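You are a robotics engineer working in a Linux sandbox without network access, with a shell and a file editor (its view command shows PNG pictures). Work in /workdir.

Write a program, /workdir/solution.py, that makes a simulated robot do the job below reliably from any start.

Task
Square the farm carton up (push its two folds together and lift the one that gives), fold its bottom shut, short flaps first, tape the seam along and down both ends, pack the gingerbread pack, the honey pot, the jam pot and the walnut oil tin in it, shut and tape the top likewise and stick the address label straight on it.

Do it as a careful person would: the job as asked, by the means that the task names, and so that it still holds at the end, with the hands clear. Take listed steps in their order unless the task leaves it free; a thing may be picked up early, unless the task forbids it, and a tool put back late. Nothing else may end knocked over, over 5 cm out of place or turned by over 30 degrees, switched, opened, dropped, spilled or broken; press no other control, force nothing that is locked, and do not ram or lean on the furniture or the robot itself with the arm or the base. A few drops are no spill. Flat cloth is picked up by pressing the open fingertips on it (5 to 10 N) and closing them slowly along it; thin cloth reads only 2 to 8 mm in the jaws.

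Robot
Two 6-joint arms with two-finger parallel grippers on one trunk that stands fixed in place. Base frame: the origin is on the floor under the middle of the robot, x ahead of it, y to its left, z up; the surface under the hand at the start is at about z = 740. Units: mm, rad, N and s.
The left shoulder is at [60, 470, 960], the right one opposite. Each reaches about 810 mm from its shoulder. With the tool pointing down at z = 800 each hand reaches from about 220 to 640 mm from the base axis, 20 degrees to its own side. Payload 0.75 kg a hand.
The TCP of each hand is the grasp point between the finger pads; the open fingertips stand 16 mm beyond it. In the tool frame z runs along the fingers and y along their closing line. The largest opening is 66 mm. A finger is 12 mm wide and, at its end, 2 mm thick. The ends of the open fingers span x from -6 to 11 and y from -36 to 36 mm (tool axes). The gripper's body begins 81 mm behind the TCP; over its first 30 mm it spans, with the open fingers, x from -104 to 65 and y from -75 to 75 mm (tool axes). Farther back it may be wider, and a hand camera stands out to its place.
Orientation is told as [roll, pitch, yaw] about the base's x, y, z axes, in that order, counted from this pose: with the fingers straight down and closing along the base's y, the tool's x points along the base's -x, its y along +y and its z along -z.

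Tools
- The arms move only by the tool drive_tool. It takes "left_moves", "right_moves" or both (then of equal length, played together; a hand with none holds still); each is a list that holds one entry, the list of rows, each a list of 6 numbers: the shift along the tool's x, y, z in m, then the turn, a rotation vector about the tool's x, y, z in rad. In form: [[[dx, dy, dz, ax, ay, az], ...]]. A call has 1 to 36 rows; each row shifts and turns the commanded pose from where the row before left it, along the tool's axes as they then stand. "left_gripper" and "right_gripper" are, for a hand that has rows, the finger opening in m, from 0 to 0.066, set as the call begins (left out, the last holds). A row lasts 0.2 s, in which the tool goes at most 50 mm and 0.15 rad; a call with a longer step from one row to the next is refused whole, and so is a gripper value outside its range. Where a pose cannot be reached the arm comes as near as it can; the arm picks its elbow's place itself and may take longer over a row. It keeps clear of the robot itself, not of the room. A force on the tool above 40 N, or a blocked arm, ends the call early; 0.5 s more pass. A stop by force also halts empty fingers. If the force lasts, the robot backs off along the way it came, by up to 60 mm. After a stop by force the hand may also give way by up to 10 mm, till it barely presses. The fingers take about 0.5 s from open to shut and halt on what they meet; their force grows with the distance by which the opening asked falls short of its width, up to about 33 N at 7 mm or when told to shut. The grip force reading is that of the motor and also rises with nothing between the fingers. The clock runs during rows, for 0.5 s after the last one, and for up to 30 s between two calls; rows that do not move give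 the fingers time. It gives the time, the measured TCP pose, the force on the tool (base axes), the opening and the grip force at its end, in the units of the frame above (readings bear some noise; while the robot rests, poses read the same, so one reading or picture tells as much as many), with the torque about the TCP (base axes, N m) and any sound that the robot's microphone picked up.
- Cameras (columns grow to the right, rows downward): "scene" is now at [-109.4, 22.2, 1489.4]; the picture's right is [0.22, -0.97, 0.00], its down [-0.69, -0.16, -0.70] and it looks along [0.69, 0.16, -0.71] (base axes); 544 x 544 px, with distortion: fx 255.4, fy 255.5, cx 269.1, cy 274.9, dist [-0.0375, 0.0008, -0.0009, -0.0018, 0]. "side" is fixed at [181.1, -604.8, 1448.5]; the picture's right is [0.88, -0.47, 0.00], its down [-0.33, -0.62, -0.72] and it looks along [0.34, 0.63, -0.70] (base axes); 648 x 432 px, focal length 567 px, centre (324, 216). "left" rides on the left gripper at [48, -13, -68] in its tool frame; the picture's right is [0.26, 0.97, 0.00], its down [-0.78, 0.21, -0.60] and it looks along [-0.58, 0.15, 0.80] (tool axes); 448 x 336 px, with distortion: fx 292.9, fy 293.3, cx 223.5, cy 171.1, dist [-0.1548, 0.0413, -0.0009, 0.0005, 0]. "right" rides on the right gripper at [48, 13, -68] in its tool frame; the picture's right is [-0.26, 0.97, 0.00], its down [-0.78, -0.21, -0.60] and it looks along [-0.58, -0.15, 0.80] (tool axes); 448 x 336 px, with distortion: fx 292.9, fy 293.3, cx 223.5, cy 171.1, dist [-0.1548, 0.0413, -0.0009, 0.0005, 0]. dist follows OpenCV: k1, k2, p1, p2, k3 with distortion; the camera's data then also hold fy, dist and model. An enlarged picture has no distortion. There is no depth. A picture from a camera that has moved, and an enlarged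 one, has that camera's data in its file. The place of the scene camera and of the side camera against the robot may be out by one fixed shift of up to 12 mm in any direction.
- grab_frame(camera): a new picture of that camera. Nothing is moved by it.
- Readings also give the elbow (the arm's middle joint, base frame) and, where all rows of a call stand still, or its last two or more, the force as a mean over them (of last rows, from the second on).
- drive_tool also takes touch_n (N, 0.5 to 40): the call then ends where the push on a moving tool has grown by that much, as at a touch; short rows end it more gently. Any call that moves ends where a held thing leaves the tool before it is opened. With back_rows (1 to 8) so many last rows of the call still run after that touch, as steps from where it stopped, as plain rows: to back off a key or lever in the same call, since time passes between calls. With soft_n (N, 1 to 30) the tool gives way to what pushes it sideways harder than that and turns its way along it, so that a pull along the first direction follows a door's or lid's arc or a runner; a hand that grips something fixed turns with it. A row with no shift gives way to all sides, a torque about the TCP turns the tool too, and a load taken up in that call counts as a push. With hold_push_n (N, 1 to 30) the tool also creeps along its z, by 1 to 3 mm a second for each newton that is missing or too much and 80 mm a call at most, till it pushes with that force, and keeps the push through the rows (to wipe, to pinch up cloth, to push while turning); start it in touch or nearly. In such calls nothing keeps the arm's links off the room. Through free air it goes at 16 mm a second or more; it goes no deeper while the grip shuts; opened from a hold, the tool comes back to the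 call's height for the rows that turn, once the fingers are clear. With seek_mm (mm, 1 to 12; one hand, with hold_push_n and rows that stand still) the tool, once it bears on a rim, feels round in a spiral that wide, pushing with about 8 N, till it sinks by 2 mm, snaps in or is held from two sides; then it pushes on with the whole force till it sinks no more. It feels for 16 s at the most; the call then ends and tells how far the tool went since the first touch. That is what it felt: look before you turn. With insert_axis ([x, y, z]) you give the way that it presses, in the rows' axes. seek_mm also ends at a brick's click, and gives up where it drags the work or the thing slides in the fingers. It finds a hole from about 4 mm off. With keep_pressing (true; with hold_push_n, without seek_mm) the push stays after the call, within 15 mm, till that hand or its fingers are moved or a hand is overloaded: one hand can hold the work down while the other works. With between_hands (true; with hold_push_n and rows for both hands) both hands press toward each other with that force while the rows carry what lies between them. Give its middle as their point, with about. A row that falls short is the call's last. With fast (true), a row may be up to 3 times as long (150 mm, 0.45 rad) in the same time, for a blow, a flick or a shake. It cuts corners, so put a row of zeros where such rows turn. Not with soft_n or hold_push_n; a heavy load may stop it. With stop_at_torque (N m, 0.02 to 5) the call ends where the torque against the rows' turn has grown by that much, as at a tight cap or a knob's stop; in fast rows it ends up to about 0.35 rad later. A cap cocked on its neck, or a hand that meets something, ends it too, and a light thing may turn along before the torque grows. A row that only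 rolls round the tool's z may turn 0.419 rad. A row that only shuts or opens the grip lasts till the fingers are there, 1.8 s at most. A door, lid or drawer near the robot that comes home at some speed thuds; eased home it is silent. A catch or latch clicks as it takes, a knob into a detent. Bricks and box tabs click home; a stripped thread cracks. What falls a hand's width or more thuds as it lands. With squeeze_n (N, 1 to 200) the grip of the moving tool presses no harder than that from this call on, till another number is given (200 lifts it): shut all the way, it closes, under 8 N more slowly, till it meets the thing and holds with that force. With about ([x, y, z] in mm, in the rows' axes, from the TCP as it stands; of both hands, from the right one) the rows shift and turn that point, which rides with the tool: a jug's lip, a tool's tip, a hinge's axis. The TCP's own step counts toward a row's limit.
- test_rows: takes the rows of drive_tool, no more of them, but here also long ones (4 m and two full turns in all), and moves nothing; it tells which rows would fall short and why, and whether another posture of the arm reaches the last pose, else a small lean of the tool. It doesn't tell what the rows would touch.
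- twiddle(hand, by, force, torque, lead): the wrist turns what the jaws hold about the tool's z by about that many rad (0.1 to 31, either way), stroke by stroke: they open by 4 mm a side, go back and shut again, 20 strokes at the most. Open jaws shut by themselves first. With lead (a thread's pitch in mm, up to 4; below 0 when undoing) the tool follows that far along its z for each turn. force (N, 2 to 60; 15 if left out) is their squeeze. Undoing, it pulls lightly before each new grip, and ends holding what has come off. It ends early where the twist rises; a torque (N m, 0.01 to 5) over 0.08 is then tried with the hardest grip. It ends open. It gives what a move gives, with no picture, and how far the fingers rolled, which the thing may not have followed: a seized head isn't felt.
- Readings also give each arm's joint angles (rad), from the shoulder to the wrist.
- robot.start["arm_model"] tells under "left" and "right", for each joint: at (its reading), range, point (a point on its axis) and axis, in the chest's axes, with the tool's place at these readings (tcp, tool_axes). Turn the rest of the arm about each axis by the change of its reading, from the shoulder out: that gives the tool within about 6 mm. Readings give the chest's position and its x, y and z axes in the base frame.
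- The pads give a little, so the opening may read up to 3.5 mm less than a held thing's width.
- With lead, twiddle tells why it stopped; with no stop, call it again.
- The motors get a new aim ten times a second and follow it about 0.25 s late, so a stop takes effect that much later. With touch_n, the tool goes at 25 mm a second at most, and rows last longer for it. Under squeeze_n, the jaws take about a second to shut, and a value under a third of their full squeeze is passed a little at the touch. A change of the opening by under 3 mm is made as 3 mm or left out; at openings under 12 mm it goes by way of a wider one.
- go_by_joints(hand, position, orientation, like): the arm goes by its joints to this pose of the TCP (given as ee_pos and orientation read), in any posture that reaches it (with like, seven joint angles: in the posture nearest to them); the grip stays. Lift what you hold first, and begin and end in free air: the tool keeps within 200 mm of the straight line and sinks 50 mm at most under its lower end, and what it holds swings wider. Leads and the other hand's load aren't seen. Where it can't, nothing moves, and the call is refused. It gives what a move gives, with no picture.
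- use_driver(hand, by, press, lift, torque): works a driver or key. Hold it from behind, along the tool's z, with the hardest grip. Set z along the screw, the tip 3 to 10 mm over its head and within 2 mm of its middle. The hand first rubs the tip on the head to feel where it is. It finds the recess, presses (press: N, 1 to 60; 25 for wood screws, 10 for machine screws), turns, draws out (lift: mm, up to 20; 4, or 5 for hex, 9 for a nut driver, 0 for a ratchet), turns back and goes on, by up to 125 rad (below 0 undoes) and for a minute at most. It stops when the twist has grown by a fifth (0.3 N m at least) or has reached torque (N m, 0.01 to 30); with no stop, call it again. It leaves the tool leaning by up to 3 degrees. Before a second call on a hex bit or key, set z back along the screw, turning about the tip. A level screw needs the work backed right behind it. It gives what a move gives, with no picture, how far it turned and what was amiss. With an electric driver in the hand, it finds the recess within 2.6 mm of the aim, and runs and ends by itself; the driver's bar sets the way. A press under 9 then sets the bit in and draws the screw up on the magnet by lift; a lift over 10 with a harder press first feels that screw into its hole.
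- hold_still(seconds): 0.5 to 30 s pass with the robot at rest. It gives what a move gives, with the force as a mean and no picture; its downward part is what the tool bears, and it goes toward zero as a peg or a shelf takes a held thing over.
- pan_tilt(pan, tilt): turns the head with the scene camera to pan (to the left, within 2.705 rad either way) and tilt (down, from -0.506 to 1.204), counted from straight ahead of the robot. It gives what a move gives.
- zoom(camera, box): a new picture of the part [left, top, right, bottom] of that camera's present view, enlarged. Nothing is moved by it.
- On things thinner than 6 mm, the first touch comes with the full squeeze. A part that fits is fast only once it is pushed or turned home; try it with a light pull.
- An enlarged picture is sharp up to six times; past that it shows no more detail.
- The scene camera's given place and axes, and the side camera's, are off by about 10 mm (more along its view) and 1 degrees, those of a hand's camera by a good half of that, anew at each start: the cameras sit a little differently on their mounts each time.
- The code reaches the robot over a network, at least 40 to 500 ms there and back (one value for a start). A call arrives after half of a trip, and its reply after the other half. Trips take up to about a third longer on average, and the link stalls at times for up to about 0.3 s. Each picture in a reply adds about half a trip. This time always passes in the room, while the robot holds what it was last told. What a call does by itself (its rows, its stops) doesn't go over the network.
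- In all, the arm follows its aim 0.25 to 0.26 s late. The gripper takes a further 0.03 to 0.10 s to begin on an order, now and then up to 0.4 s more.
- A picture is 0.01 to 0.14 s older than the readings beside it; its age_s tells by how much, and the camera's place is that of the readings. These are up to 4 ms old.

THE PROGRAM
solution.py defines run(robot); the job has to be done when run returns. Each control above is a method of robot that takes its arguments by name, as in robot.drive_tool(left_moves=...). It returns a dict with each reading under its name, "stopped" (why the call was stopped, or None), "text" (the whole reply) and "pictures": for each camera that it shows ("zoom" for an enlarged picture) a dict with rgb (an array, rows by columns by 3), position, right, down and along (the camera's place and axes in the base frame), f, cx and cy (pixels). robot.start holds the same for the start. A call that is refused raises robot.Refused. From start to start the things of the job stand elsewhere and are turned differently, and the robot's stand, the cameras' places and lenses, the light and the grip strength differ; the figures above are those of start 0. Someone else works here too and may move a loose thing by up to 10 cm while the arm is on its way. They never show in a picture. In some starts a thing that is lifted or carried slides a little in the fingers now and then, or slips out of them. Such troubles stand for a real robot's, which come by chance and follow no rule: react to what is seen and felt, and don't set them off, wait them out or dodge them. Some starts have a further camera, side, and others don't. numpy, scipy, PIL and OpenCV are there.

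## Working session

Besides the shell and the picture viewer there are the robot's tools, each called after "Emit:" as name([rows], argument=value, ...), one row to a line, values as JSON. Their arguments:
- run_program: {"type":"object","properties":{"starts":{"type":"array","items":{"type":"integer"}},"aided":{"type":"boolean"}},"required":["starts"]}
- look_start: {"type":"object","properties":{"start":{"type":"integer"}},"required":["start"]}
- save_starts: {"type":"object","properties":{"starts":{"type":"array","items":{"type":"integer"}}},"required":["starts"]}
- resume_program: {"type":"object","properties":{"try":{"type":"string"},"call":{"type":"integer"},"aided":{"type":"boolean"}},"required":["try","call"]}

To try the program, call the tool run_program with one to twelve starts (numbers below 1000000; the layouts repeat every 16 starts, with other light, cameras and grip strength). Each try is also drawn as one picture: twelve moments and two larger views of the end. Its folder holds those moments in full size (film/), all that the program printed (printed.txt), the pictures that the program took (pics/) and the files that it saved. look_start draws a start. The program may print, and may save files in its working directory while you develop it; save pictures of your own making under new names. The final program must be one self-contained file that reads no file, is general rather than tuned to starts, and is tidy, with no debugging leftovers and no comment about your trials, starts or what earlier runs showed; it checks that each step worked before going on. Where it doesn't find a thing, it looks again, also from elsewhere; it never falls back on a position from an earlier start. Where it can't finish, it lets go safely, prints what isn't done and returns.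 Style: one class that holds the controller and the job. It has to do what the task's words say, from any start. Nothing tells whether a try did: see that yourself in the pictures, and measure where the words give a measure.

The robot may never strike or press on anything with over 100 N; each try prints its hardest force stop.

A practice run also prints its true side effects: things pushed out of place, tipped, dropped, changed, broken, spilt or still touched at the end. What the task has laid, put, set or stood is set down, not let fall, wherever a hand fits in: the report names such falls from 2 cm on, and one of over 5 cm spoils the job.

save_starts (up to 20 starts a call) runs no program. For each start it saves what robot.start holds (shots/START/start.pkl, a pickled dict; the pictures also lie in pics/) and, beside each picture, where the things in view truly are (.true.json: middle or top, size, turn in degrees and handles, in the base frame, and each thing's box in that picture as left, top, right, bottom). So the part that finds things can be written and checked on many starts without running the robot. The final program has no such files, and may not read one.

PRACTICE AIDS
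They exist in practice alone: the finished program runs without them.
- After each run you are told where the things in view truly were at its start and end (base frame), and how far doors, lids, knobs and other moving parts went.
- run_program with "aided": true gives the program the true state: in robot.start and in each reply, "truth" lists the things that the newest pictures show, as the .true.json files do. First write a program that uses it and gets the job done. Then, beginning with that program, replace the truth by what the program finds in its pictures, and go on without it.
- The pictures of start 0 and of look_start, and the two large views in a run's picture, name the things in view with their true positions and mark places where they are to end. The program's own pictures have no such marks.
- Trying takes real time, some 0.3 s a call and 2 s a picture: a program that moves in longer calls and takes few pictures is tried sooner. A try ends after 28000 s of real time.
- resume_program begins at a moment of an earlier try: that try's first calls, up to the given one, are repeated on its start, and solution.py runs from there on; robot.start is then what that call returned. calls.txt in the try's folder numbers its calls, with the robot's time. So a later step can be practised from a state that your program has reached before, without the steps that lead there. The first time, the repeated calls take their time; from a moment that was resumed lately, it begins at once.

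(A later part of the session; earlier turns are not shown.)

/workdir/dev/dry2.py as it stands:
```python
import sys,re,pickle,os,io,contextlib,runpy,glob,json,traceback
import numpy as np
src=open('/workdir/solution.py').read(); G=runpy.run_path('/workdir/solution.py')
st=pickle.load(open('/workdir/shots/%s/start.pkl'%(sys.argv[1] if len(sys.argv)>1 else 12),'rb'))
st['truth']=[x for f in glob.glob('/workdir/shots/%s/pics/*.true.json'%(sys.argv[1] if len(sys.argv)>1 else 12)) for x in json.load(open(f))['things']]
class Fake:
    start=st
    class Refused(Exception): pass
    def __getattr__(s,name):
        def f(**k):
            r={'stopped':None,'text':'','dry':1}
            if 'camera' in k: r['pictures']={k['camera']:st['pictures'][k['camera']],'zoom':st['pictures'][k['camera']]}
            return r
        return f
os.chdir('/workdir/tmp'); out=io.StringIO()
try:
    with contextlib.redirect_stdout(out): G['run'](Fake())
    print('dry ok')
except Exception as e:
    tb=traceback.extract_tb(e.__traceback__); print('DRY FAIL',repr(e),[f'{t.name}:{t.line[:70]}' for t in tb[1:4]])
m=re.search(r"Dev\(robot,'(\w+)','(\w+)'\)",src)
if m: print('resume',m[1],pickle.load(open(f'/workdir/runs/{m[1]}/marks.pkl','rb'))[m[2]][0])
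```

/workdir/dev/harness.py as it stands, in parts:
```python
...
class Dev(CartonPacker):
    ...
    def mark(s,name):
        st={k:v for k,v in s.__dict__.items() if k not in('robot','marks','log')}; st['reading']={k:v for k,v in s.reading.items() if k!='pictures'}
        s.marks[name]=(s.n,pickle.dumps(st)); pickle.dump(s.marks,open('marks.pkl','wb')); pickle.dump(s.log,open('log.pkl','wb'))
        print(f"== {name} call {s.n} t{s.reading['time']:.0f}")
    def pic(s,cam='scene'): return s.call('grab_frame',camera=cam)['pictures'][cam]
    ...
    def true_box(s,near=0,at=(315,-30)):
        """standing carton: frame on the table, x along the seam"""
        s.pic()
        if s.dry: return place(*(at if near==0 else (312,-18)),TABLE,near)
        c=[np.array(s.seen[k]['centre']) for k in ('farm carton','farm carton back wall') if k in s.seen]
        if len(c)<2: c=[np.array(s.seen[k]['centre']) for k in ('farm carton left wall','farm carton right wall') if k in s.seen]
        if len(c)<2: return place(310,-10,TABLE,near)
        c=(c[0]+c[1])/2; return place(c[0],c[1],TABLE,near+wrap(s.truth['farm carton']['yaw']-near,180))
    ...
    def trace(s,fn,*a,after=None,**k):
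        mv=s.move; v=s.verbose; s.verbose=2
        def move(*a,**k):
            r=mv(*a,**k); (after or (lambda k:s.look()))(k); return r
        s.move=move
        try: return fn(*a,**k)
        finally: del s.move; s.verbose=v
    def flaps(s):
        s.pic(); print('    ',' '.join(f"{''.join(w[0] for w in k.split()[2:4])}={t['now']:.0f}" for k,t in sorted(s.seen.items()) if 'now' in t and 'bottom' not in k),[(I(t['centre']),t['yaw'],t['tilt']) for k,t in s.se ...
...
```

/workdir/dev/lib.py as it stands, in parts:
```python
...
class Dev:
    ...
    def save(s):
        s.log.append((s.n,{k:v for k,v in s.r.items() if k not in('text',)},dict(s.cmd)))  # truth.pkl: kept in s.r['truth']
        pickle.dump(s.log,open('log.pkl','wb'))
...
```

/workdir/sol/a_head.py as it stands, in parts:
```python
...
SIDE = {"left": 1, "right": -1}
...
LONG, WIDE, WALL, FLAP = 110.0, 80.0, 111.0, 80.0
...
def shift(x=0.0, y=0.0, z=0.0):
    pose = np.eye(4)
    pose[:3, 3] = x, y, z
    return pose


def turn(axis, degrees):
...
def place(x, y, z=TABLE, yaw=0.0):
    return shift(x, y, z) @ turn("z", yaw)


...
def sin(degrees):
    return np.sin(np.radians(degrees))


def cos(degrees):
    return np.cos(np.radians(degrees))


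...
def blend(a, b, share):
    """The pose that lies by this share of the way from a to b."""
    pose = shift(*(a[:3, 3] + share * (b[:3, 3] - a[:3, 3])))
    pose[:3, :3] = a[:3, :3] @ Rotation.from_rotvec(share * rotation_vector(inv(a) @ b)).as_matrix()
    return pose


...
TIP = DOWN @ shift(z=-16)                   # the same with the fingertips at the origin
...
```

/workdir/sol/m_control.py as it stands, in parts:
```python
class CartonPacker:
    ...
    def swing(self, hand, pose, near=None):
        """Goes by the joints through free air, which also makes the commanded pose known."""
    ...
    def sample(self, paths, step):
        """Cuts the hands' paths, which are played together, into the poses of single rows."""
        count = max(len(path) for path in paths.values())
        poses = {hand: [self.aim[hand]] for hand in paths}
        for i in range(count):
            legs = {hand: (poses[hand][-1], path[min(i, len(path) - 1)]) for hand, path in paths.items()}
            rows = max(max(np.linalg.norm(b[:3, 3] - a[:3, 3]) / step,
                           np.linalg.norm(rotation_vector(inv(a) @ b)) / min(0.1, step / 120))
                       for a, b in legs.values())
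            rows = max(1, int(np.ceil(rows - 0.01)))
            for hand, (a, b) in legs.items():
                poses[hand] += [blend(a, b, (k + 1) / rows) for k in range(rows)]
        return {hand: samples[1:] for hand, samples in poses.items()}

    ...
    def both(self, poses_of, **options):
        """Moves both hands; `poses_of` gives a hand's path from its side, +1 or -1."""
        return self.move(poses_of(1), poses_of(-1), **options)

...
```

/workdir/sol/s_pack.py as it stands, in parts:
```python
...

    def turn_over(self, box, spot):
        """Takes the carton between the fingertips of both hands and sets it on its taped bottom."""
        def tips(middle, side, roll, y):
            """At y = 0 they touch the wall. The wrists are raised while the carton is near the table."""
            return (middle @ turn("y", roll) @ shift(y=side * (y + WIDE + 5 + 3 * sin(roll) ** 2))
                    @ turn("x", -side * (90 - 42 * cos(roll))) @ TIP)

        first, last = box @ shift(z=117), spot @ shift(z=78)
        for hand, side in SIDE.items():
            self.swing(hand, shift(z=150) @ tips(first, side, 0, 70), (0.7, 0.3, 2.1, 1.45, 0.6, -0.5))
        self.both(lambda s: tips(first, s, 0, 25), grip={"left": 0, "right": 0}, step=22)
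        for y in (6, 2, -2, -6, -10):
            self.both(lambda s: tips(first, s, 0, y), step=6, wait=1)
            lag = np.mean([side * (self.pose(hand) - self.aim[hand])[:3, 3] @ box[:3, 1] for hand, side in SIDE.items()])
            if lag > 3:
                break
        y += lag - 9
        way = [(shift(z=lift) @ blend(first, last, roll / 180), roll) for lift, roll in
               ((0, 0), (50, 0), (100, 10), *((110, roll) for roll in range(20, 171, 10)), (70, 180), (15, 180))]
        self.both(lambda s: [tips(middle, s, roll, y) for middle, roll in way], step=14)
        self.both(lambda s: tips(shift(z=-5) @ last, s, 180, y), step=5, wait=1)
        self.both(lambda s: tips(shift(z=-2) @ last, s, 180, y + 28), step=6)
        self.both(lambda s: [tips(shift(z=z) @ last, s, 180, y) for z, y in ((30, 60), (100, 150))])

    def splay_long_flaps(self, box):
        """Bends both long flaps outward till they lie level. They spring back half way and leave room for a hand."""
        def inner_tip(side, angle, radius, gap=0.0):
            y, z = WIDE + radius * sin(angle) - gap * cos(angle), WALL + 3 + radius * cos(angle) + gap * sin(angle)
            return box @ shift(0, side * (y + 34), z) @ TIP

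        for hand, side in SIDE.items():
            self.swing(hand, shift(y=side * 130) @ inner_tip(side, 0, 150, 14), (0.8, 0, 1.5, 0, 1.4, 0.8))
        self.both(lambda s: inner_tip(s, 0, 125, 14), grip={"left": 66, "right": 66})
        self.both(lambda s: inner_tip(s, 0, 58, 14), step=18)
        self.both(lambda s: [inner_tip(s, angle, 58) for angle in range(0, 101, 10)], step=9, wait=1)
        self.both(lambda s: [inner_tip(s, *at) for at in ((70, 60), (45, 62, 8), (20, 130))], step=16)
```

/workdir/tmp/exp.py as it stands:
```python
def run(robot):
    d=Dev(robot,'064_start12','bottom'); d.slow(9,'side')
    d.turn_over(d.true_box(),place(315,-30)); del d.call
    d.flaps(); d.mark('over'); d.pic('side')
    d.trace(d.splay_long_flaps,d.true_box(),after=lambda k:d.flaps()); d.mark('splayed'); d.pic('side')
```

View /workdir/tmp/m.png

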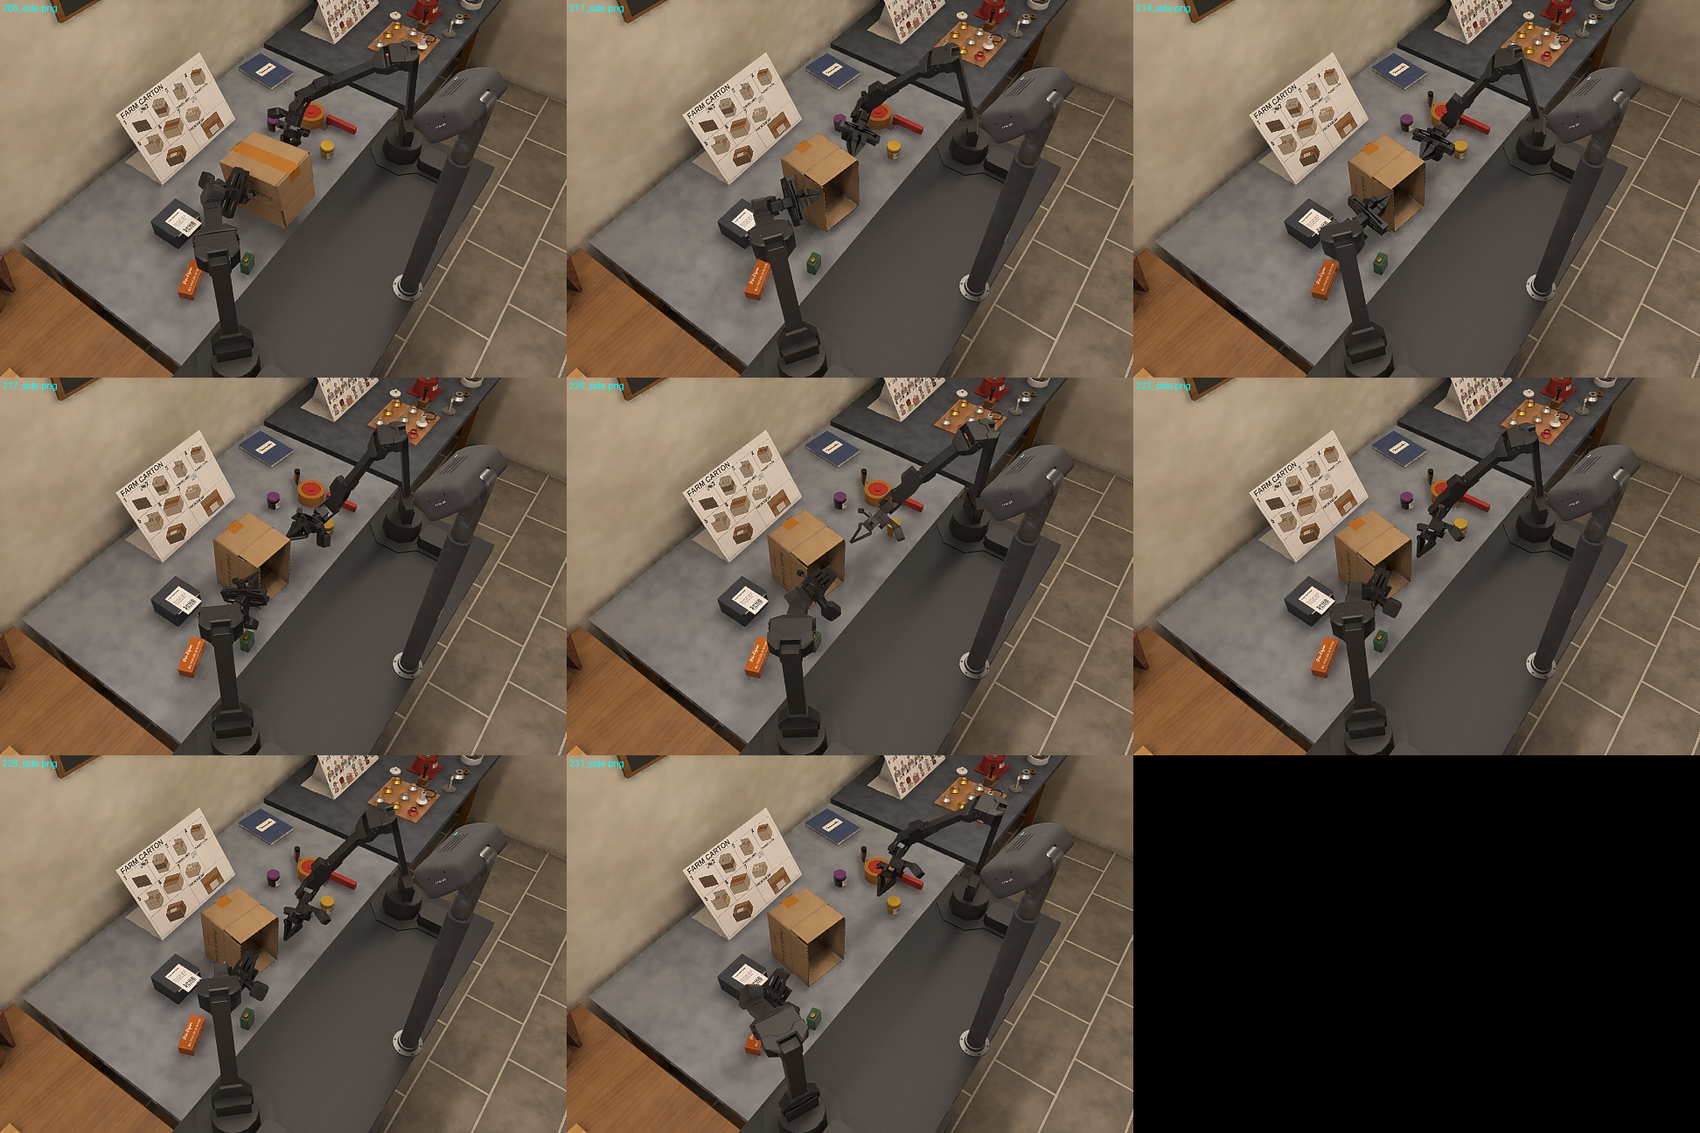

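```bash
cd /workdir
sed -i 's|/ min(0.1, step / 120))|/ np.clip(step / 120, 0, max(0.1, step / 350)))|' sol/m_control.py
python3 - <<'E'
s=open('/workdir/sol/s_pack.py').read()
a=s.index('        self.both(lambda s: tips(first, s, 0, 25)'); b=s.index('        self.both(lambda s: [tips(shift(z=z) @ last')
s=s[:a]+'''        self.both(lambda s: tips(first, s, 0, 25), grip={"left": 0, "right": 0}, step=22)
        self.both(lambda s: tips(first, s, 0, 0), step=6, wait=1)
        way = [(0, 0), (0, 0), (15, 0), (45, 2), (75, 7), *((100, roll) for roll in np.linspace(14, 172, 25)),
               (70, 177), (35, 180), (10, 180), (0, 180), (-4, 180)]
        self.both(lambda s: [tips(shift(z=lift) @ blend(first, last, roll / 180), s, roll, 0) for lift, roll in way],
                  step=49, between_hands=True, hold_push_n=10)
        self.both(lambda s: tips(shift(z=-2) @ last, s, 180, 35), step=8)
'''+s[b:]
open('/workdir/sol/s_pack.py','w').write(s)
E
dev/b 12 <<'E'
def run(robot):
    d=Dev(robot,'064_start12','bottom')
    c=d.call
    def call(n,**k):
        r=c(n,**k)
        if 'between_hands' in k: print(len(k['left_moves'][0]),r['text'][:1500])
        return r
    d.call=call
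    d.trace(d.turn_over,d.true_box(),place(315,-30),after=lambda k:(d.flaps(),d.pic('side'))); del d.call
    d.mark('over')
E
python3 - <<'E'
import runpy,pickle
src=open('/workdir/dev/dry2.py').read().replace("with contextlib.redirect_stdout(out): G['run'](Fake())","G['run'](Fake())")
import sys; sys.argv=['x','12']; exec(src)
E
```

```text
dry ok
resume 064_start12 154
#158 l p(279,226,1033) e(-36,134,165) r(10,0,1) F(7,-5,0) w0.0
#158 r p(367,-534,968) e(52,-383,100) r(-46,-32,-9) F(2,-1,-5) w49.8
     bt=-1 bw=92 lw=88 rw=88 [('(319,-117,876)', 1.0, 90)]
#161 l p(279,226,1033) e(-36,159,165) r(10,0,1) F(7,-5,0) w0.0
#161 r p(367,-534,968) e(52,-408,100) r(-46,-32,-9) F(2,-1,-5) w49.8
     bt=-1 bw=92 lw=88 rw=88 [('(319,-117,876)', 1.0, 90)]
36 
3 
#165 l p(279,226,1033) e(-36,159,208) r(1,-122,-131) F(7,-5,0) w0.0
#165 r p(367,-534,968) e(52,-408,143) r(38,66,-144) F(2,-1,-5) w49.8
     bt=-1 bw=92 lw=88 rw=88 [('(319,-117,876)', 1.0, 90)]
#168 l p(279,226,1033) e(-36,124,206) r(1,-122,-131) F(7,-5,0) w0.0
#168 r p(367,-534,968) e(52,-373,141) r(38,66,-144) F(2,-1,-5) w49.8
     bt=-1 bw=92 lw=88 rw=88 [('(319,-117,876)', 1.0, 90)]
#171 l p(279,226,1033) e(-36,9,104) r(1,-122,-131) F(7,-5,0) w0.0
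#171 r p(367,-534,968) e(52,-258,39) r(38,66,-144) F(2,-1,-5) w49.8
     bt=-1 bw=92 lw=88 rw=88 [('(319,-117,876)', 1.0, 90)]
== over call 173 t312
dry ok
resume 064_start12 154
```

```bash
cd /workdir; python3 - <<'E'
s=open('/workdir/sol/s_pack.py').read()
a=s.index('        way = [(0, 0), (0, 0)'); b=s.index('        self.both(lambda s: [tips(shift(z=lift)')
s=s[:a]+'''        way = [(0, 0), (0, 0), (15, 0), (45, 2), (75, 8), *((100, roll) for roll in np.linspace(15, 171, 26)),
               (65, 177), (30, 180), (8, 180), (-4, 180)]
'''+s[b:]
open('/workdir/sol/s_pack.py','w').write(s)
E
cat /workdir/sol/[a-y]_*.py /workdir/dev/harness.py /workdir/tmp/exp.py > /workdir/solution.py
sed -i 's/^m=re.search/if len(sys.argv)>2: print(out.getvalue())\nm=re.search/' dev/dry2.py; python3 dev/dry2.py 12 v | grep -v '^#\|bt='
```

```text
dry ok
35 
== over call 172 t312

resume 064_start12 154
```

Emit:
resume_program(try="064_start12", call=154, aided=true)

```text
start 12: the program ran to its end; ended at 329 s after 11 calls; force stops 1, the hardest at 40 N; side effects: fp carton is still touched; picture: runs/072_start12/film.png
truly, at the start (base frame, mm): farm carton middle [400.0, -40.0, 742.0], turned -90.0 degrees; gingerbread pack middle [360.0, 322.0, 761.0], turned -69.0 degrees; farm carton inside top [350.0, -40.0, 823.0], turned -90.0 degrees; honey pot middle [310.0, -380.0, 769.0], turned -90.0 degrees; jam pot middle [384.0, -382.0, 769.0], turned -62.0 degrees; walnut oil tin middle [252.0, 181.0, 774.0], turned 102.0 degrees; address label middle [498.0, 200.0, 815.0], turned -90.0 degrees; label feeder middle [531.0, 200.0, 777.0], turned -90.0 degrees; farm carton left wall middle [400.0, -10.0, 748.0], turned to 2.0 degrees (shut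 90.0, open 0.0); farm carton left bottom flap middle [308.0, -10.0, 748.0], turned to 0.0 degrees (shut 90.0, open 0.0); farm carton left top flap middle [492.0, -10.0, 748.0], turned to 0.0 degrees (shut 90.0, open 0.0); farm carton front bottom flap middle [304.0, -40.0, 742.0], turned to 0.0 degrees (shut 90.0, open 0.0); farm carton front top flap middle [496.0, -40.0, 742.0], turned to 0.0 degrees (shut 90.0, open 0.0); farm carton back bottom flap middle [304.0, -200.0, 751.0], turned to 0.0 degrees (shut 90.0, open 0.0); farm carton back wall middle [400.0, -200.0, 751.0], turned to 178.0 degrees (shut 90.0, open 0.0); farm carton back top flap middle [496.0, -200.0, 751.0], turned to 0.0 degrees (shut 90.0, open 0.0)
truly, at the end (base frame, mm): farm carton middle [321.0, -113.0, 853.0], turned 88.0 degrees; gingerbread pack middle [360.0, 322.0, 761.0], turned -69.0 degrees; honey pot middle [310.0, -380.0, 769.0], turned -90.0 degrees; jam pot middle [559.0, -379.0, 769.0], turned -63.0 degrees; walnut oil tin middle [252.0, 181.0, 774.0], turned 102.0 degrees; address label middle [498.0, 200.0, 815.0], turned -90.0 degrees; farm carton back wall middle [327.0, 51.0, 854.0], turned to 92.4 degrees (shut 90.0, open 0.0); farm carton front bottom flap middle [378.0, -74.0, 855.0], turned to 90.1 degrees (shut 90.0, open 0.0); farm carton back bottom flap middle [381.0, 8.0, 852.0], turned to 90.2 degrees (shut 90.0, open 0.0); farm carton back top flap middle [231.0, 54.0, 854.0], turned to 0.8 degrees (shut 90.0, open 0.0); farm carton front top flap middle [224.0, -108.0, 853.0], turned to 0.9 degrees (shut 90.0, open 0.0); farm carton left bottom flap middle [375.0, -38.0, 925.0], turned to 89.9 degrees (shut 90.0, open 0.0); farm carton left wall middle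 [324.0, -36.0, 965.0], turned to 87.6 degrees (shut 90.0, open 0.0); farm carton left top flap middle [231.0, -32.0, 965.0], turned to 0.1 degrees (shut 90.0, open 0.0); farm carton right bottom flap middle [376.0, -28.0, 782.0], turned to 89.9 degrees (shut 90.0, open 0.0); farm carton right wall middle [324.0, -26.0, 742.0], turned to 87.6 degrees (shut 90.0, open 0.0)
truly, parts that move: farm carton left wall turns from 90 (shut) to 0 (open) degrees: 2 at the start, 2 to 87.6 on the way, 87.6 at the end; farm carton left bottom flap turns from 90 (shut) to 0 (open) degrees: 0 at the start, 0 to 90 on the way, 89.9 at the end; farm carton left top flap turns from 90 (shut) to 0 (open) degrees: 0 at the start, 0 to 0.1 on the way, 0.1 at the end; farm carton front bottom flap turns from 90 (shut) to 0 (open) degrees: 0 at the start, 0 to 90.2 on the way, 90.1 at the end; farm carton front top flap turns from 90 (shut) to 0 (open) degrees: 0 at the start, 0 to 0.9 on the way, 0.9 at the end; farm carton back bottom flap turns from 90 (shut) to 0 (open) degrees: 0 at the start, 0 to 90.3 on the way, 90.2 at the end; farm carton back wall turns from 90 (shut) to 0 (open) degrees: 178 at the start, 92.4 to 178 on the way, 92.4 at the end; farm carton back top flap turns from 90 (shut) to 0 (open) degrees: 0 at the start, -0.7 to 0.8 on the way, 0.8 at the end
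#158 l p(318,88,867) e(-1,1,0) r(0,0,0) F(-2,3,3) w0.0
#158 r p(322,-157,865) e(-1,0,-3) r(0,0,0) F(0,0,4) w0.0
     bt=-1 bw=92 lt=0 lw=88 rw=88 [('(319,-117,876)', 1.0, 90)]
#161 l p(320,63,866) e(0,1,-1) r(0,0,0) F(-6,12,4) w0.0
#161 r p(324,-133,867) e(2,-1,0) r(0,0,-1) F(-5,-9,2) w0.0
     bt=-1 bw=92 lt=0 lw=88 rw=88 [('(320,-118,876)', 1.0, 90)]
  #164 STOPPED stopped in row 34 (right hand): the force on the tool passed its limit at 40 N (the readings are from after th
35 time: 329.0
left_ee_pos: [328.2, 69.0, 893.0]
left_orientation: [0.842, 0.068, -3.112]
left_wrist_force: [5.6, -3.3, -3.7]
left_moment: [-0.04, 0.16, -0.14]
left_width: 0.0
left_finger_force: 23.1
left_joint angles: [0.78, 0.281, 0.0, 2.046, 1.381, 0.511, 2.756]
left_elbow: [160.0, 370.9, 1232.1]
right_ee_pos: [324.1, -129.0, 892.9]
right_orientation: [-0.836, 0.071, 3.128]
right_wrist_force: [3.7, 2.6, -5.7]
right_moment: [0.1, 0.17, 0.13]
right_width: 0.0
right_finger_force: 20.9
right_joint angles: [0.653, 0.178, 0.0, 2.208, 1.398, 0.597, 2.613]
right_elbow: [149.0, -402.2, 1245.0]
left joints allow a turn about the tool's z of: [5.76, -0.175]
right joints allow a turn about the tool's z of: [0.349, -5.585]
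chest position: [0.1, 0.1, 959.9]
chest axes: [[1.0, 0.0, 0.0], [0.0, 1.0, 0.0], [0.0, 0.0, 1.0]]
head pan, tilt: [-0.101, 0.901]
stops so far: 2, the hardest at 47 N
stopped in row 34 (right hand): the force on the tool passed its limit at 40 N (the readings are from after the stop); the commanded pose is now the measured one
#164 l p(328,69,893) e(0,0,0) r(0,0,0) F(6,-3,-4) w0.0
#164 r p(324,-129,893) e(0,0,0) r(0,0,0) F(4,3,-6) w0.0
     bb=90 bt=1 bw=92 fb=90 ft=1 lb=90 lt=0 lw=88 rb=90 rw=88 ('(321,-113,853)', 88.0, 88)
```

```bash
cd /workdir; ls runs/072_start12/film; tail -8 runs/072_start12/calls.txt
```

```text
00_313s.png
01_313s.png
02_313s.png
03_313s.png
04_319s.png
05_319s.png
06_321s.png
07_321s.png
08_329s.png
09_329s.png
10_329s.png
11_329s.png
158 318.6 s drive_tool
159 318.8 s grab_frame
160 319.1 s grab_frame
161 321.0 s drive_tool
162 321.2 s grab_frame
163 321.5 s grab_frame
164 329.0 s drive_tool
165 329.2 s grab_frame
```

```bash
cd /workdir
dev/b 12 <<'E'
def run(robot):
    d=Dev(robot,'064_start12','bottom'); box=d.true_box(); spot=place(345,-30)
    def tips(middle, side, roll, y):
        return (middle @ turn("y", roll) @ shift(y=side * (y + WIDE + 5 + 3 * sin(roll) ** 2)) @ turn("x", -side * (90 - 42 * cos(roll))) @ TIP)
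    first, last = box @ shift(z=117), spot @ shift(z=78)
    for hand, side in SIDE.items():
        d.swing(hand, shift(z=150) @ tips(first, side, 0, 70), (0.7, 0.3, 2.1, 1.45, 0.6, -0.5))
    d.both(lambda s: tips(first, s, 0, 25), grip={"left": 0, "right": 0}, step=22); d.mark('near')
    d.both(lambda s: tips(first, s, 0, 0), step=6, wait=1); d.verbose=2
    def go(*way):
        d.both(lambda s: [tips(shift(z=lift) @ blend(first, last, min(1,roll / 40)), s, roll, 0) for lift, roll in way], step=20, between_hands=True, hold_push_n=10); d.flaps(); d.pic('side')
    go((0,0),(0,0),(100,0))
    go((150,30)); go((150,60)); go((150,90)); go((150,120)); go((150,150)); go((120,180))
E
```

```text
DRY FAIL Failed("the left hand can't reach [344.  67. 953.]") ['run:go((150,30)); go((150,60)); go((150,90)); go((150,120)); go((150,150))', 'go:d.both(lambda s: [tips(shift(z=lift) @ blend(first, last, min(1,roll /', 'both:return self.move(poses_of(1), poses_of(-1), **options)']
resume 064_start12 154
```

Emit:
resume_program(try="064_start12", call=154, aided=true)

```text
start 12: the program crashed; ended at 336 s after 23 calls; force stops 0; side effects: none; picture: runs/073_start12/film.png
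truly, at the start (base frame, mm): farm carton middle [400.0, -40.0, 742.0], turned -90.0 degrees; gingerbread pack middle [360.0, 322.0, 761.0], turned -69.0 degrees; farm carton inside top [350.0, -40.0, 823.0], turned -90.0 degrees; honey pot middle [310.0, -380.0, 769.0], turned -90.0 degrees; jam pot middle [384.0, -382.0, 769.0], turned -62.0 degrees; walnut oil tin middle [252.0, 181.0, 774.0], turned 102.0 degrees; address label middle [498.0, 200.0, 815.0], turned -90.0 degrees; label feeder middle [531.0, 200.0, 777.0], turned -90.0 degrees; farm carton left wall middle [400.0, -10.0, 748.0], turned to 2.0 degrees (shut 90.0, open 0.0); farm carton left bottom flap middle [308.0, -10.0, 748.0], turned to 0.0 degrees (shut 90.0, open 0.0); farm carton left top flap middle [492.0, -10.0, 748.0], turned to 0.0 degrees (shut 90.0, open 0.0); farm carton front bottom flap middle [304.0, -40.0, 742.0], turned to 0.0 degrees (shut 90.0, open 0.0); farm carton front top flap middle [496.0, -40.0, 742.0], turned to 0.0 degrees (shut 90.0, open 0.0); farm carton back bottom flap middle [304.0, -200.0, 751.0], turned to 0.0 degrees (shut 90.0, open 0.0); farm carton back wall middle [400.0, -200.0, 751.0], turned to 178.0 degrees (shut 90.0, open 0.0); farm carton back top flap middle [496.0, -200.0, 751.0], turned to 0.0 degrees (shut 90.0, open 0.0)
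truly, at the end (base frame, mm): farm carton middle [321.0, -146.0, 797.0], turned 170.0 degrees; gingerbread pack middle [360.0, 322.0, 761.0], turned -69.0 degrees; farm carton inside top [336.0, -66.0, 748.0], turned 170.0 degrees; honey pot middle [310.0, -380.0, 769.0], turned -90.0 degrees; jam pot middle [559.0, -379.0, 769.0], turned -63.0 degrees; walnut oil tin middle [252.0, 181.0, 774.0], turned 102.0 degrees; address label middle [498.0, 200.0, 815.0], turned -90.0 degrees; farm carton back top flap middle [344.0, 15.0, 894.0], turned to 0.6 degrees (shut 90.0, open 0.0); farm carton front top flap middle [322.0, -146.0, 894.0], turned to 1.1 degrees (shut 90.0, open 0.0); farm carton left top flap middle [443.0, -85.0, 890.0], turned to -0.1 degrees (shut 90.0, open 0.0); farm carton right top flap middle [223.0, -46.0, 890.0], turned to 0.1 degrees (shut 90.0, open 0.0); farm carton back wall middle [344.0, 16.0, 797.0], turned to 92.4 degrees (shut 90.0, open 0.0); farm carton left wall middle [443.0, -85.0, 797.0], turned to 87.6 degrees (shut 90.0, open 0.0); farm carton right wall middle [223.0, -45.0, 797.0], turned to 87.6 degrees (shut 90.0, open 0.0); farm carton front bottom flap middle [329.0, -106.0, 742.0], turned to 90.1 degrees (shut 90.0, open 0.0); farm carton left bottom flap middle [403.0, -80.0, 746.0], turned to 89.9 degrees (shut 90.0, open 0.0)
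truly, parts that move: farm carton left wall turns from 90 (shut) to 0 (open) degrees: 2 at the start, 2 to 87.6 on the way, 87.6 at the end; farm carton left bottom flap turns from 90 (shut) to 0 (open) degrees: 0 at the start, 0 to 90 on the way, 89.9 at the end; farm carton left top flap turns from 90 (shut) to 0 (open) degrees: 0 at the start, -0.1 to 0 on the way, -0.1 at the end; farm carton front bottom flap turns from 90 (shut) to 0 (open) degrees: 0 at the start, 0 to 90.2 on the way, 90.1 at the end; farm carton front top flap turns from 90 (shut) to 0 (open) degrees: 0 at the start, 0 to 1.4 on the way, 1.1 at the end; farm carton back bottom flap turns from 90 (shut) to 0 (open) degrees: 0 at the start, 0 to 90.3 on the way, 90.1 at the end; farm carton back wall turns from 90 (shut) to 0 (open) degrees: 178 at the start, 92.4 to 178 on the way, 92.4 at the end; farm carton back top flap turns from 90 (shut) to 0 (open) degrees: 0 at the start, -0.7 to 0.6 on the way, 0.6 at the end
70)', 0.0, 91)]
#163 l p(349,65,980) e(6,-2,-6) r(1,-1,0) F(-10,17,0) w0.0
#163 r p(349,-128,982) e(5,2,-4) r(-1,0,0) F(-8,-15,0) w0.0
     bt=-1 bw=92 ft=1 lw=88 rw=88 [('(353,-113,988)', -3.0, 92)]
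#166 l p(358,70,963) e(8,-2,-8) r(1,-1,0) F(2,18,2) w0.0
#166 r p(357,-131,965) e(7,2,-5) r(-1,0,-1) F(1,-18,2) w0.0
     bt=-1 bw=92 ft=1 lt=0 lw=88 [('(363,-114,928)', -70.0, 94)]
#169 l p(356,74,964) e(12,0,-4) r(0,0,2) F(8,15,-7) w0.0
#169 r p(356,-134,964) e(11,0,-4) r(-1,0,-2) F(8,-17,-8) w0.0
     bt=-1 bw=92 ft=1 lt=0 lw=88 [('(348,-115,927)', -173.0, 91)]
#172 l p(353,75,967) e(13,3,-4) r(0,1,2) F(9,11,-4) w0.0
#172 r p(350,-134,963) e(9,-2,-8) r(-1,1,-2) F(8,-14,-8) w0.0
     bt=-1 bw=92 ft=1 lt=0 lw=88 [('(331,-115,930)', -178.0, 88)]
  #175 ['heard: thud']
#175 l p(340,56,976) e(0,-13,-1) r(0,0,0) F(1,0,-6) w0.0
#175 r p(340,-116,976) e(0,12,0) r(0,0,0) F(1,1,-5) w0.0
     bt=1 bw=92 ft=1 lt=-0 lw=88 rt=0 rw=88 [('(321,-146,797)', 170.0, 90)]
Traceback (most recent call last):
  File "solution.py", line 651, in run
    go((150,30)); go((150,60)); go((150,90)); go((150,120)); go((150,150)); go((120,180))
                                                                            ~~^^^^^^^^^^^
  File "solution.py", line 649, in go
    d.both(lambda s: [tips(shift(z=lift) @ blend(first, last, min(1,roll / 40)), s, roll, 0) for lift, roll in way], step=20, between_hands=True, hold_push_n=10); d.flaps(); d.pic('side')
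    ~~~~~~^^^^^^^^^^^^^^^^^^^^^^^^^^^^^^^^^^^^^^^^^^^^^^^^^^^^^^^^^^^^^^^^^^^^^^^^^^^^^^^^^^^^^^^^^^^^^^^^^^^^^^^^^^^^^^^^^^^^^^^^^^^^^^^^^^^^^^^^^^^^^^^^^^^^^^^
  File "solution.py", line 268, in both
    return self.move(poses_of(1), poses_of(-1), **options)
           ~~~~~~~~~^^^^^^^^^^^^^^^^^^^^^^^^^^^^^^^^^^^^^^
  File "solution.py", line 563, in move
    show=k.pop('show',False); ok=super().move(left,right,**k)
                                 ~~~~~~~~~~~~^^^^^^^^^^^^^^^^
  File "solution.py", line 245, in move
    states = {hand: self.plan_rows(hand, poses + poses[-1:] * wait)
                    ~~~~~~~~~~~~~~^^^^^^^^^^^^^^^^^^^^^^^^^^^^^^^^^
  File "solution.py", line 235, in plan_rows
    raise Failed(f"the {hand} hand can't reach {pose[:3, 3].round()}")
<run_path>.Failed: the left hand can't reach [344.  67. 953.]
```

```bash
cd /workdir
python3 - <<'E'
s=open('/workdir/sol/s_pack.py').read()
a=s.index('    def turn_over'); b=s.index('    def splay_long')
s=s[:a]+'''    def turn_over(self, box, spot):
        """Lifts the carton between the fingertips, below its middle, so that it swings its opening up."""
        def tips(middle, side, gap=0.0):
            return middle @ shift(y=side * (WIDE + 4 + gap)) @ turn("x", -side * 52) @ TIP

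        def carry(*way, **options):
            self.both(lambda s: [tips(middle, s) for middle in way], between_hands=True, hold_push_n=10, **options)

        first, last = box @ shift(-7, 0, 97), spot @ shift(7, 0, 95)
        for hand, side in SIDE.items():
            self.swing(hand, shift(z=150) @ tips(first, side, 70), (0.7, 0.3, 2.1, 1.45, 0.6, -0.5))
        self.both(lambda s: tips(first, s, 25), grip={"left": 0, "right": 0}, step=22)
        self.both(lambda s: tips(first, s), step=6)
        carry(first, first, first @ shift(10, 0, 50), last @ shift(25, 0, 100), step=12, wait=20)
        carry(last @ shift(15, 0, 30), last @ shift(0, 0, 8), last @ shift(z=-4), step=10, wait=1)
        self.both(lambda s: tips(last, s, 35), step=8)
        self.both(lambda s: shift(z=170) @ tips(last, s, 100))

'''+s[b:]
open('/workdir/sol/s_pack.py','w').write(s)
E
dev/b 12 <<'E'
def run(robot):
    d=Dev(robot,'064_start12','bottom')
    d.trace(d.turn_over,d.true_box(),place(315,-30),after=lambda k:(d.flaps(),d.pic('side')))
    d.mark('over')
    d.trace(d.splay_long_flaps,d.true_box(),after=lambda k:(d.flaps(),d.pic('side'))); d.mark('splayed')
E
```

```text
dry ok
resume 064_start12 154
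```

Emit:
resume_program(try="064_start12", call=154, aided=true)

```text
start 12: the program ran to its end; ended at 350 s after 32 calls; force stops 1, the hardest at 44 N; side effects: fp carton front bottom is still touched; picture: runs/074_start12/film.png
truly, at the start (base frame, mm): farm carton middle [400.0, -40.0, 742.0], turned -90.0 degrees; gingerbread pack middle [360.0, 322.0, 761.0], turned -69.0 degrees; farm carton inside top [350.0, -40.0, 823.0], turned -90.0 degrees; honey pot middle [310.0, -380.0, 769.0], turned -90.0 degrees; jam pot middle [384.0, -382.0, 769.0], turned -62.0 degrees; walnut oil tin middle [252.0, 181.0, 774.0], turned 102.0 degrees; address label middle [498.0, 200.0, 815.0], turned -90.0 degrees; label feeder middle [531.0, 200.0, 777.0], turned -90.0 degrees; farm carton left wall middle [400.0, -10.0, 748.0], turned to 2.0 degrees (shut 90.0, open 0.0); farm carton left bottom flap middle [308.0, -10.0, 748.0], turned to 0.0 degrees (shut 90.0, open 0.0); farm carton left top flap middle [492.0, -10.0, 748.0], turned to 0.0 degrees (shut 90.0, open 0.0); farm carton front bottom flap middle [304.0, -40.0, 742.0], turned to 0.0 degrees (shut 90.0, open 0.0); farm carton front top flap middle [496.0, -40.0, 742.0], turned to 0.0 degrees (shut 90.0, open 0.0); farm carton back bottom flap middle [304.0, -200.0, 751.0], turned to 0.0 degrees (shut 90.0, open 0.0); farm carton back wall middle [400.0, -200.0, 751.0], turned to 178.0 degrees (shut 90.0, open 0.0); farm carton back top flap middle [496.0, -200.0, 751.0], turned to 0.0 degrees (shut 90.0, open 0.0)
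truly, at the end (base frame, mm): farm carton middle [328.0, -141.0, 874.0], turned -1.0 degrees; gingerbread pack middle [360.0, 322.0, 761.0], turned -69.0 degrees; farm carton inside top [329.0, -67.0, 935.0], turned -1.0 degrees; honey pot middle [310.0, -380.0, 769.0], turned -90.0 degrees; jam pot middle [559.0, -379.0, 769.0], turned -63.0 degrees; walnut oil tin middle [252.0, 181.0, 774.0], turned 102.0 degrees; address label middle [498.0, 200.0, 815.0], turned -90.0 degrees; farm carton front bottom flap middle [328.0, -109.0, 935.0], turned to 90.1 degrees (shut 90.0, open 0.0); farm carton back wall middle [338.0, 21.0, 898.0], turned to 92.4 degrees (shut 90.0, open 0.0); farm carton left bottom flap middle [261.0, -67.0, 937.0], turned to 89.8 degrees (shut 90.0, open 0.0); farm carton right bottom flap middle [404.0, -68.0, 937.0], turned to 89.8 degrees (shut 90.0, open 0.0); farm carton back top flap middle [338.0, 35.0, 803.0], turned to 0.0 degrees (shut 90.0, open 0.0); farm carton back bottom flap middle [337.0, -28.0, 947.0], turned to 90.1 degrees (shut 90.0, open 0.0); farm carton right wall middle [445.0, -62.0, 886.0], turned to 87.6 degrees (shut 90.0, open 0.0); farm carton left wall middle [221.0, -57.0, 886.0], turned to 87.6 degrees (shut 90.0, open 0.0); farm carton left top flap middle [220.0, -43.0, 794.0], turned to -1.2 degrees (shut 90.0, open 0.0)
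truly, parts that move: farm carton left wall turns from 90 (shut) to 0 (open) degrees: 2 at the start, 2 to 87.6 on the way, 87.6 at the end; farm carton left bottom flap turns from 90 (shut) to 0 (open) degrees: 0 at the start, 0 to 90 on the way, 89.8 at the end; farm carton left top flap turns from 90 (shut) to 0 (open) degrees: 0 at the start, -1.2 to 0 on the way, -1.2 at the end; farm carton front bottom flap turns from 90 (shut) to 0 (open) degrees: 0 at the start, 0 to 90.2 on the way, 90.1 at the end; farm carton front top flap turns from 90 (shut) to 0 (open) degrees: 0 at the start, 0 to 1.4 on the way, 1.1 at the end; farm carton back bottom flap turns from 90 (shut) to 0 (open) degrees: 0 at the start, 0 to 90.3 on the way, 90.1 at the end; farm carton back wall turns from 90 (shut) to 0 (open) degrees: 178 at the start, 92.4 to 178 on the way, 92.4 at the end; farm carton back top flap turns from 90 (shut) to 0 (open) degrees: 0 at the start, -0.7 to 0.5 on the way, 0 at the end
#158 l p(312,87,847) e(0,0,0) r(0,0,0) F(-4,5,3) w0.0
#158 r p(316,-157,846) e(0,0,-1) r(0,0,0) F(-5,-4,4) w0.0
     bt=-1 bw=92 lt=0 lw=88 rw=88 [('(319,-117,876)', 1.0, 90)]
#161 l p(315,64,844) e(2,3,-2) r(0,0,0) F(-6,14,4) w0.0
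#161 r p(318,-134,845) e(3,-3,-1) r(0,0,0) F(-4,-11,4) w0.0
     bt=-1 bw=92 lt=0 lw=88 rw=88 [('(320,-118,876)', 1.0, 90)]
#164 l p(360,69,934) e(13,2,-11) r(2,0,1) F(1,17,-8) w0.0
#164 r p(357,-126,942) e(10,0,-3) r(-1,-1,-1) F(1,-17,-4) w0.0
     bt=-1 bw=92 ft=1 lt=0 lw=88 [('(369,-110,968)', -2.0, 92)]
#167 l p(332,70,836) e(10,3,-4) r(1,0,2) F(4,14,7) w0.0
#167 r p(328,-128,837) e(6,-2,-4) r(-1,0,-1) F(2,-13,7) w0.0
     bt=-0 bw=92 lt=0 lw=88 rw=88 [('(330,-113,876)', -1.0, 90)]
#170 l p(322,96,842) e(0,-6,-2) r(0,0,0) F(5,-6,-6) w0.0
#170 r p(320,-156,844) e(-2,6,-1) r(0,0,0) F(5,4,-6) w0.0
     bt=-0 bw=92 lt=0 lw=88 rw=88 [('(324,-113,876)', -1.0, 90)]
#173 l p(323,160,1012) e(1,-6,-3) r(0,0,0) F(-2,-1,-6) w0.0
#173 r p(322,-220,1014) e(0,7,-1) r(0,0,0) F(0,2,-5) w0.0
     bt=-0 bw=92 lt=0 lw=88 rw=88 [('(324,-113,876)', -1.0, 90)]
== over call 175 t337
#179 l p(332,69,994) e(0,1,-1) r(0,0,0) F(-7,12,-4) w65.9
#179 r p(327,-133,995) e(0,-1,0) r(0,0,0) F(-5,-8,-3) w65.7
     bt=-0 bw=92 lt=0 lw=88 rw=88 [('(324,-113,876)', -1.0, 90)]
#182 l p(333,68,951) e(1,0,23) r(-2,-1,0) F(0,3,32) w63.8
#182 r p(328,-131,949) e(0,1,21) r(1,-1,0) F(-4,-7,35) w63.1
     bt=0 bw=92 lt=0 lw=88 rw=88 [('(324,-112,876)', -1.0, 90)]
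  #185 STOPPED stopped in row 15 (right hand): the force on the tool passed its limit at 44 N (the readings are from after th
#185 l p(333,131,903) e(0,0,0) r(0,0,0) F(-3,5,-3) w65.9
#185 r p(330,-180,945) e(0,0,0) r(0,0,0) F(-3,-3,2) w65.5
     bb=90 bt=0 bw=92 fb=90 lb=90 lt=-1 lw=88 rb=90 rw=88 ('(328,-141,874)', -1.0, 82)
```

```bash
cd /workdir; python3 - <<'E'
from PIL import Image
import glob
fs=sorted(glob.glob('runs/073_start12/pics/*_side.png'))[-6:]+sorted(glob.glob('runs/074_start12/pics/*_side.png'))[-9:][1:3]
im=Image.new('RGB',(4*390,2*390))
for i,f in enumerate(fs): im.paste(Image.open(f).crop((190,90,450,350)).resize((390,390),Image.LANCZOS),(i%4*390,i//4*390))
im.save('tmp/m.png'); print(fs)
E
```

```text
['runs/073_start12/pics/205_side.png', 'runs/073_start12/pics/208_side.png', 'runs/073_start12/pics/211_side.png', 'runs/073_start12/pics/214_side.png', 'runs/073_start12/pics/217_side.png', 'runs/073_start12/pics/220_side.png', 'runs/074_start12/pics/206_side.png', 'runs/074_start12/pics/209_side.png']
```

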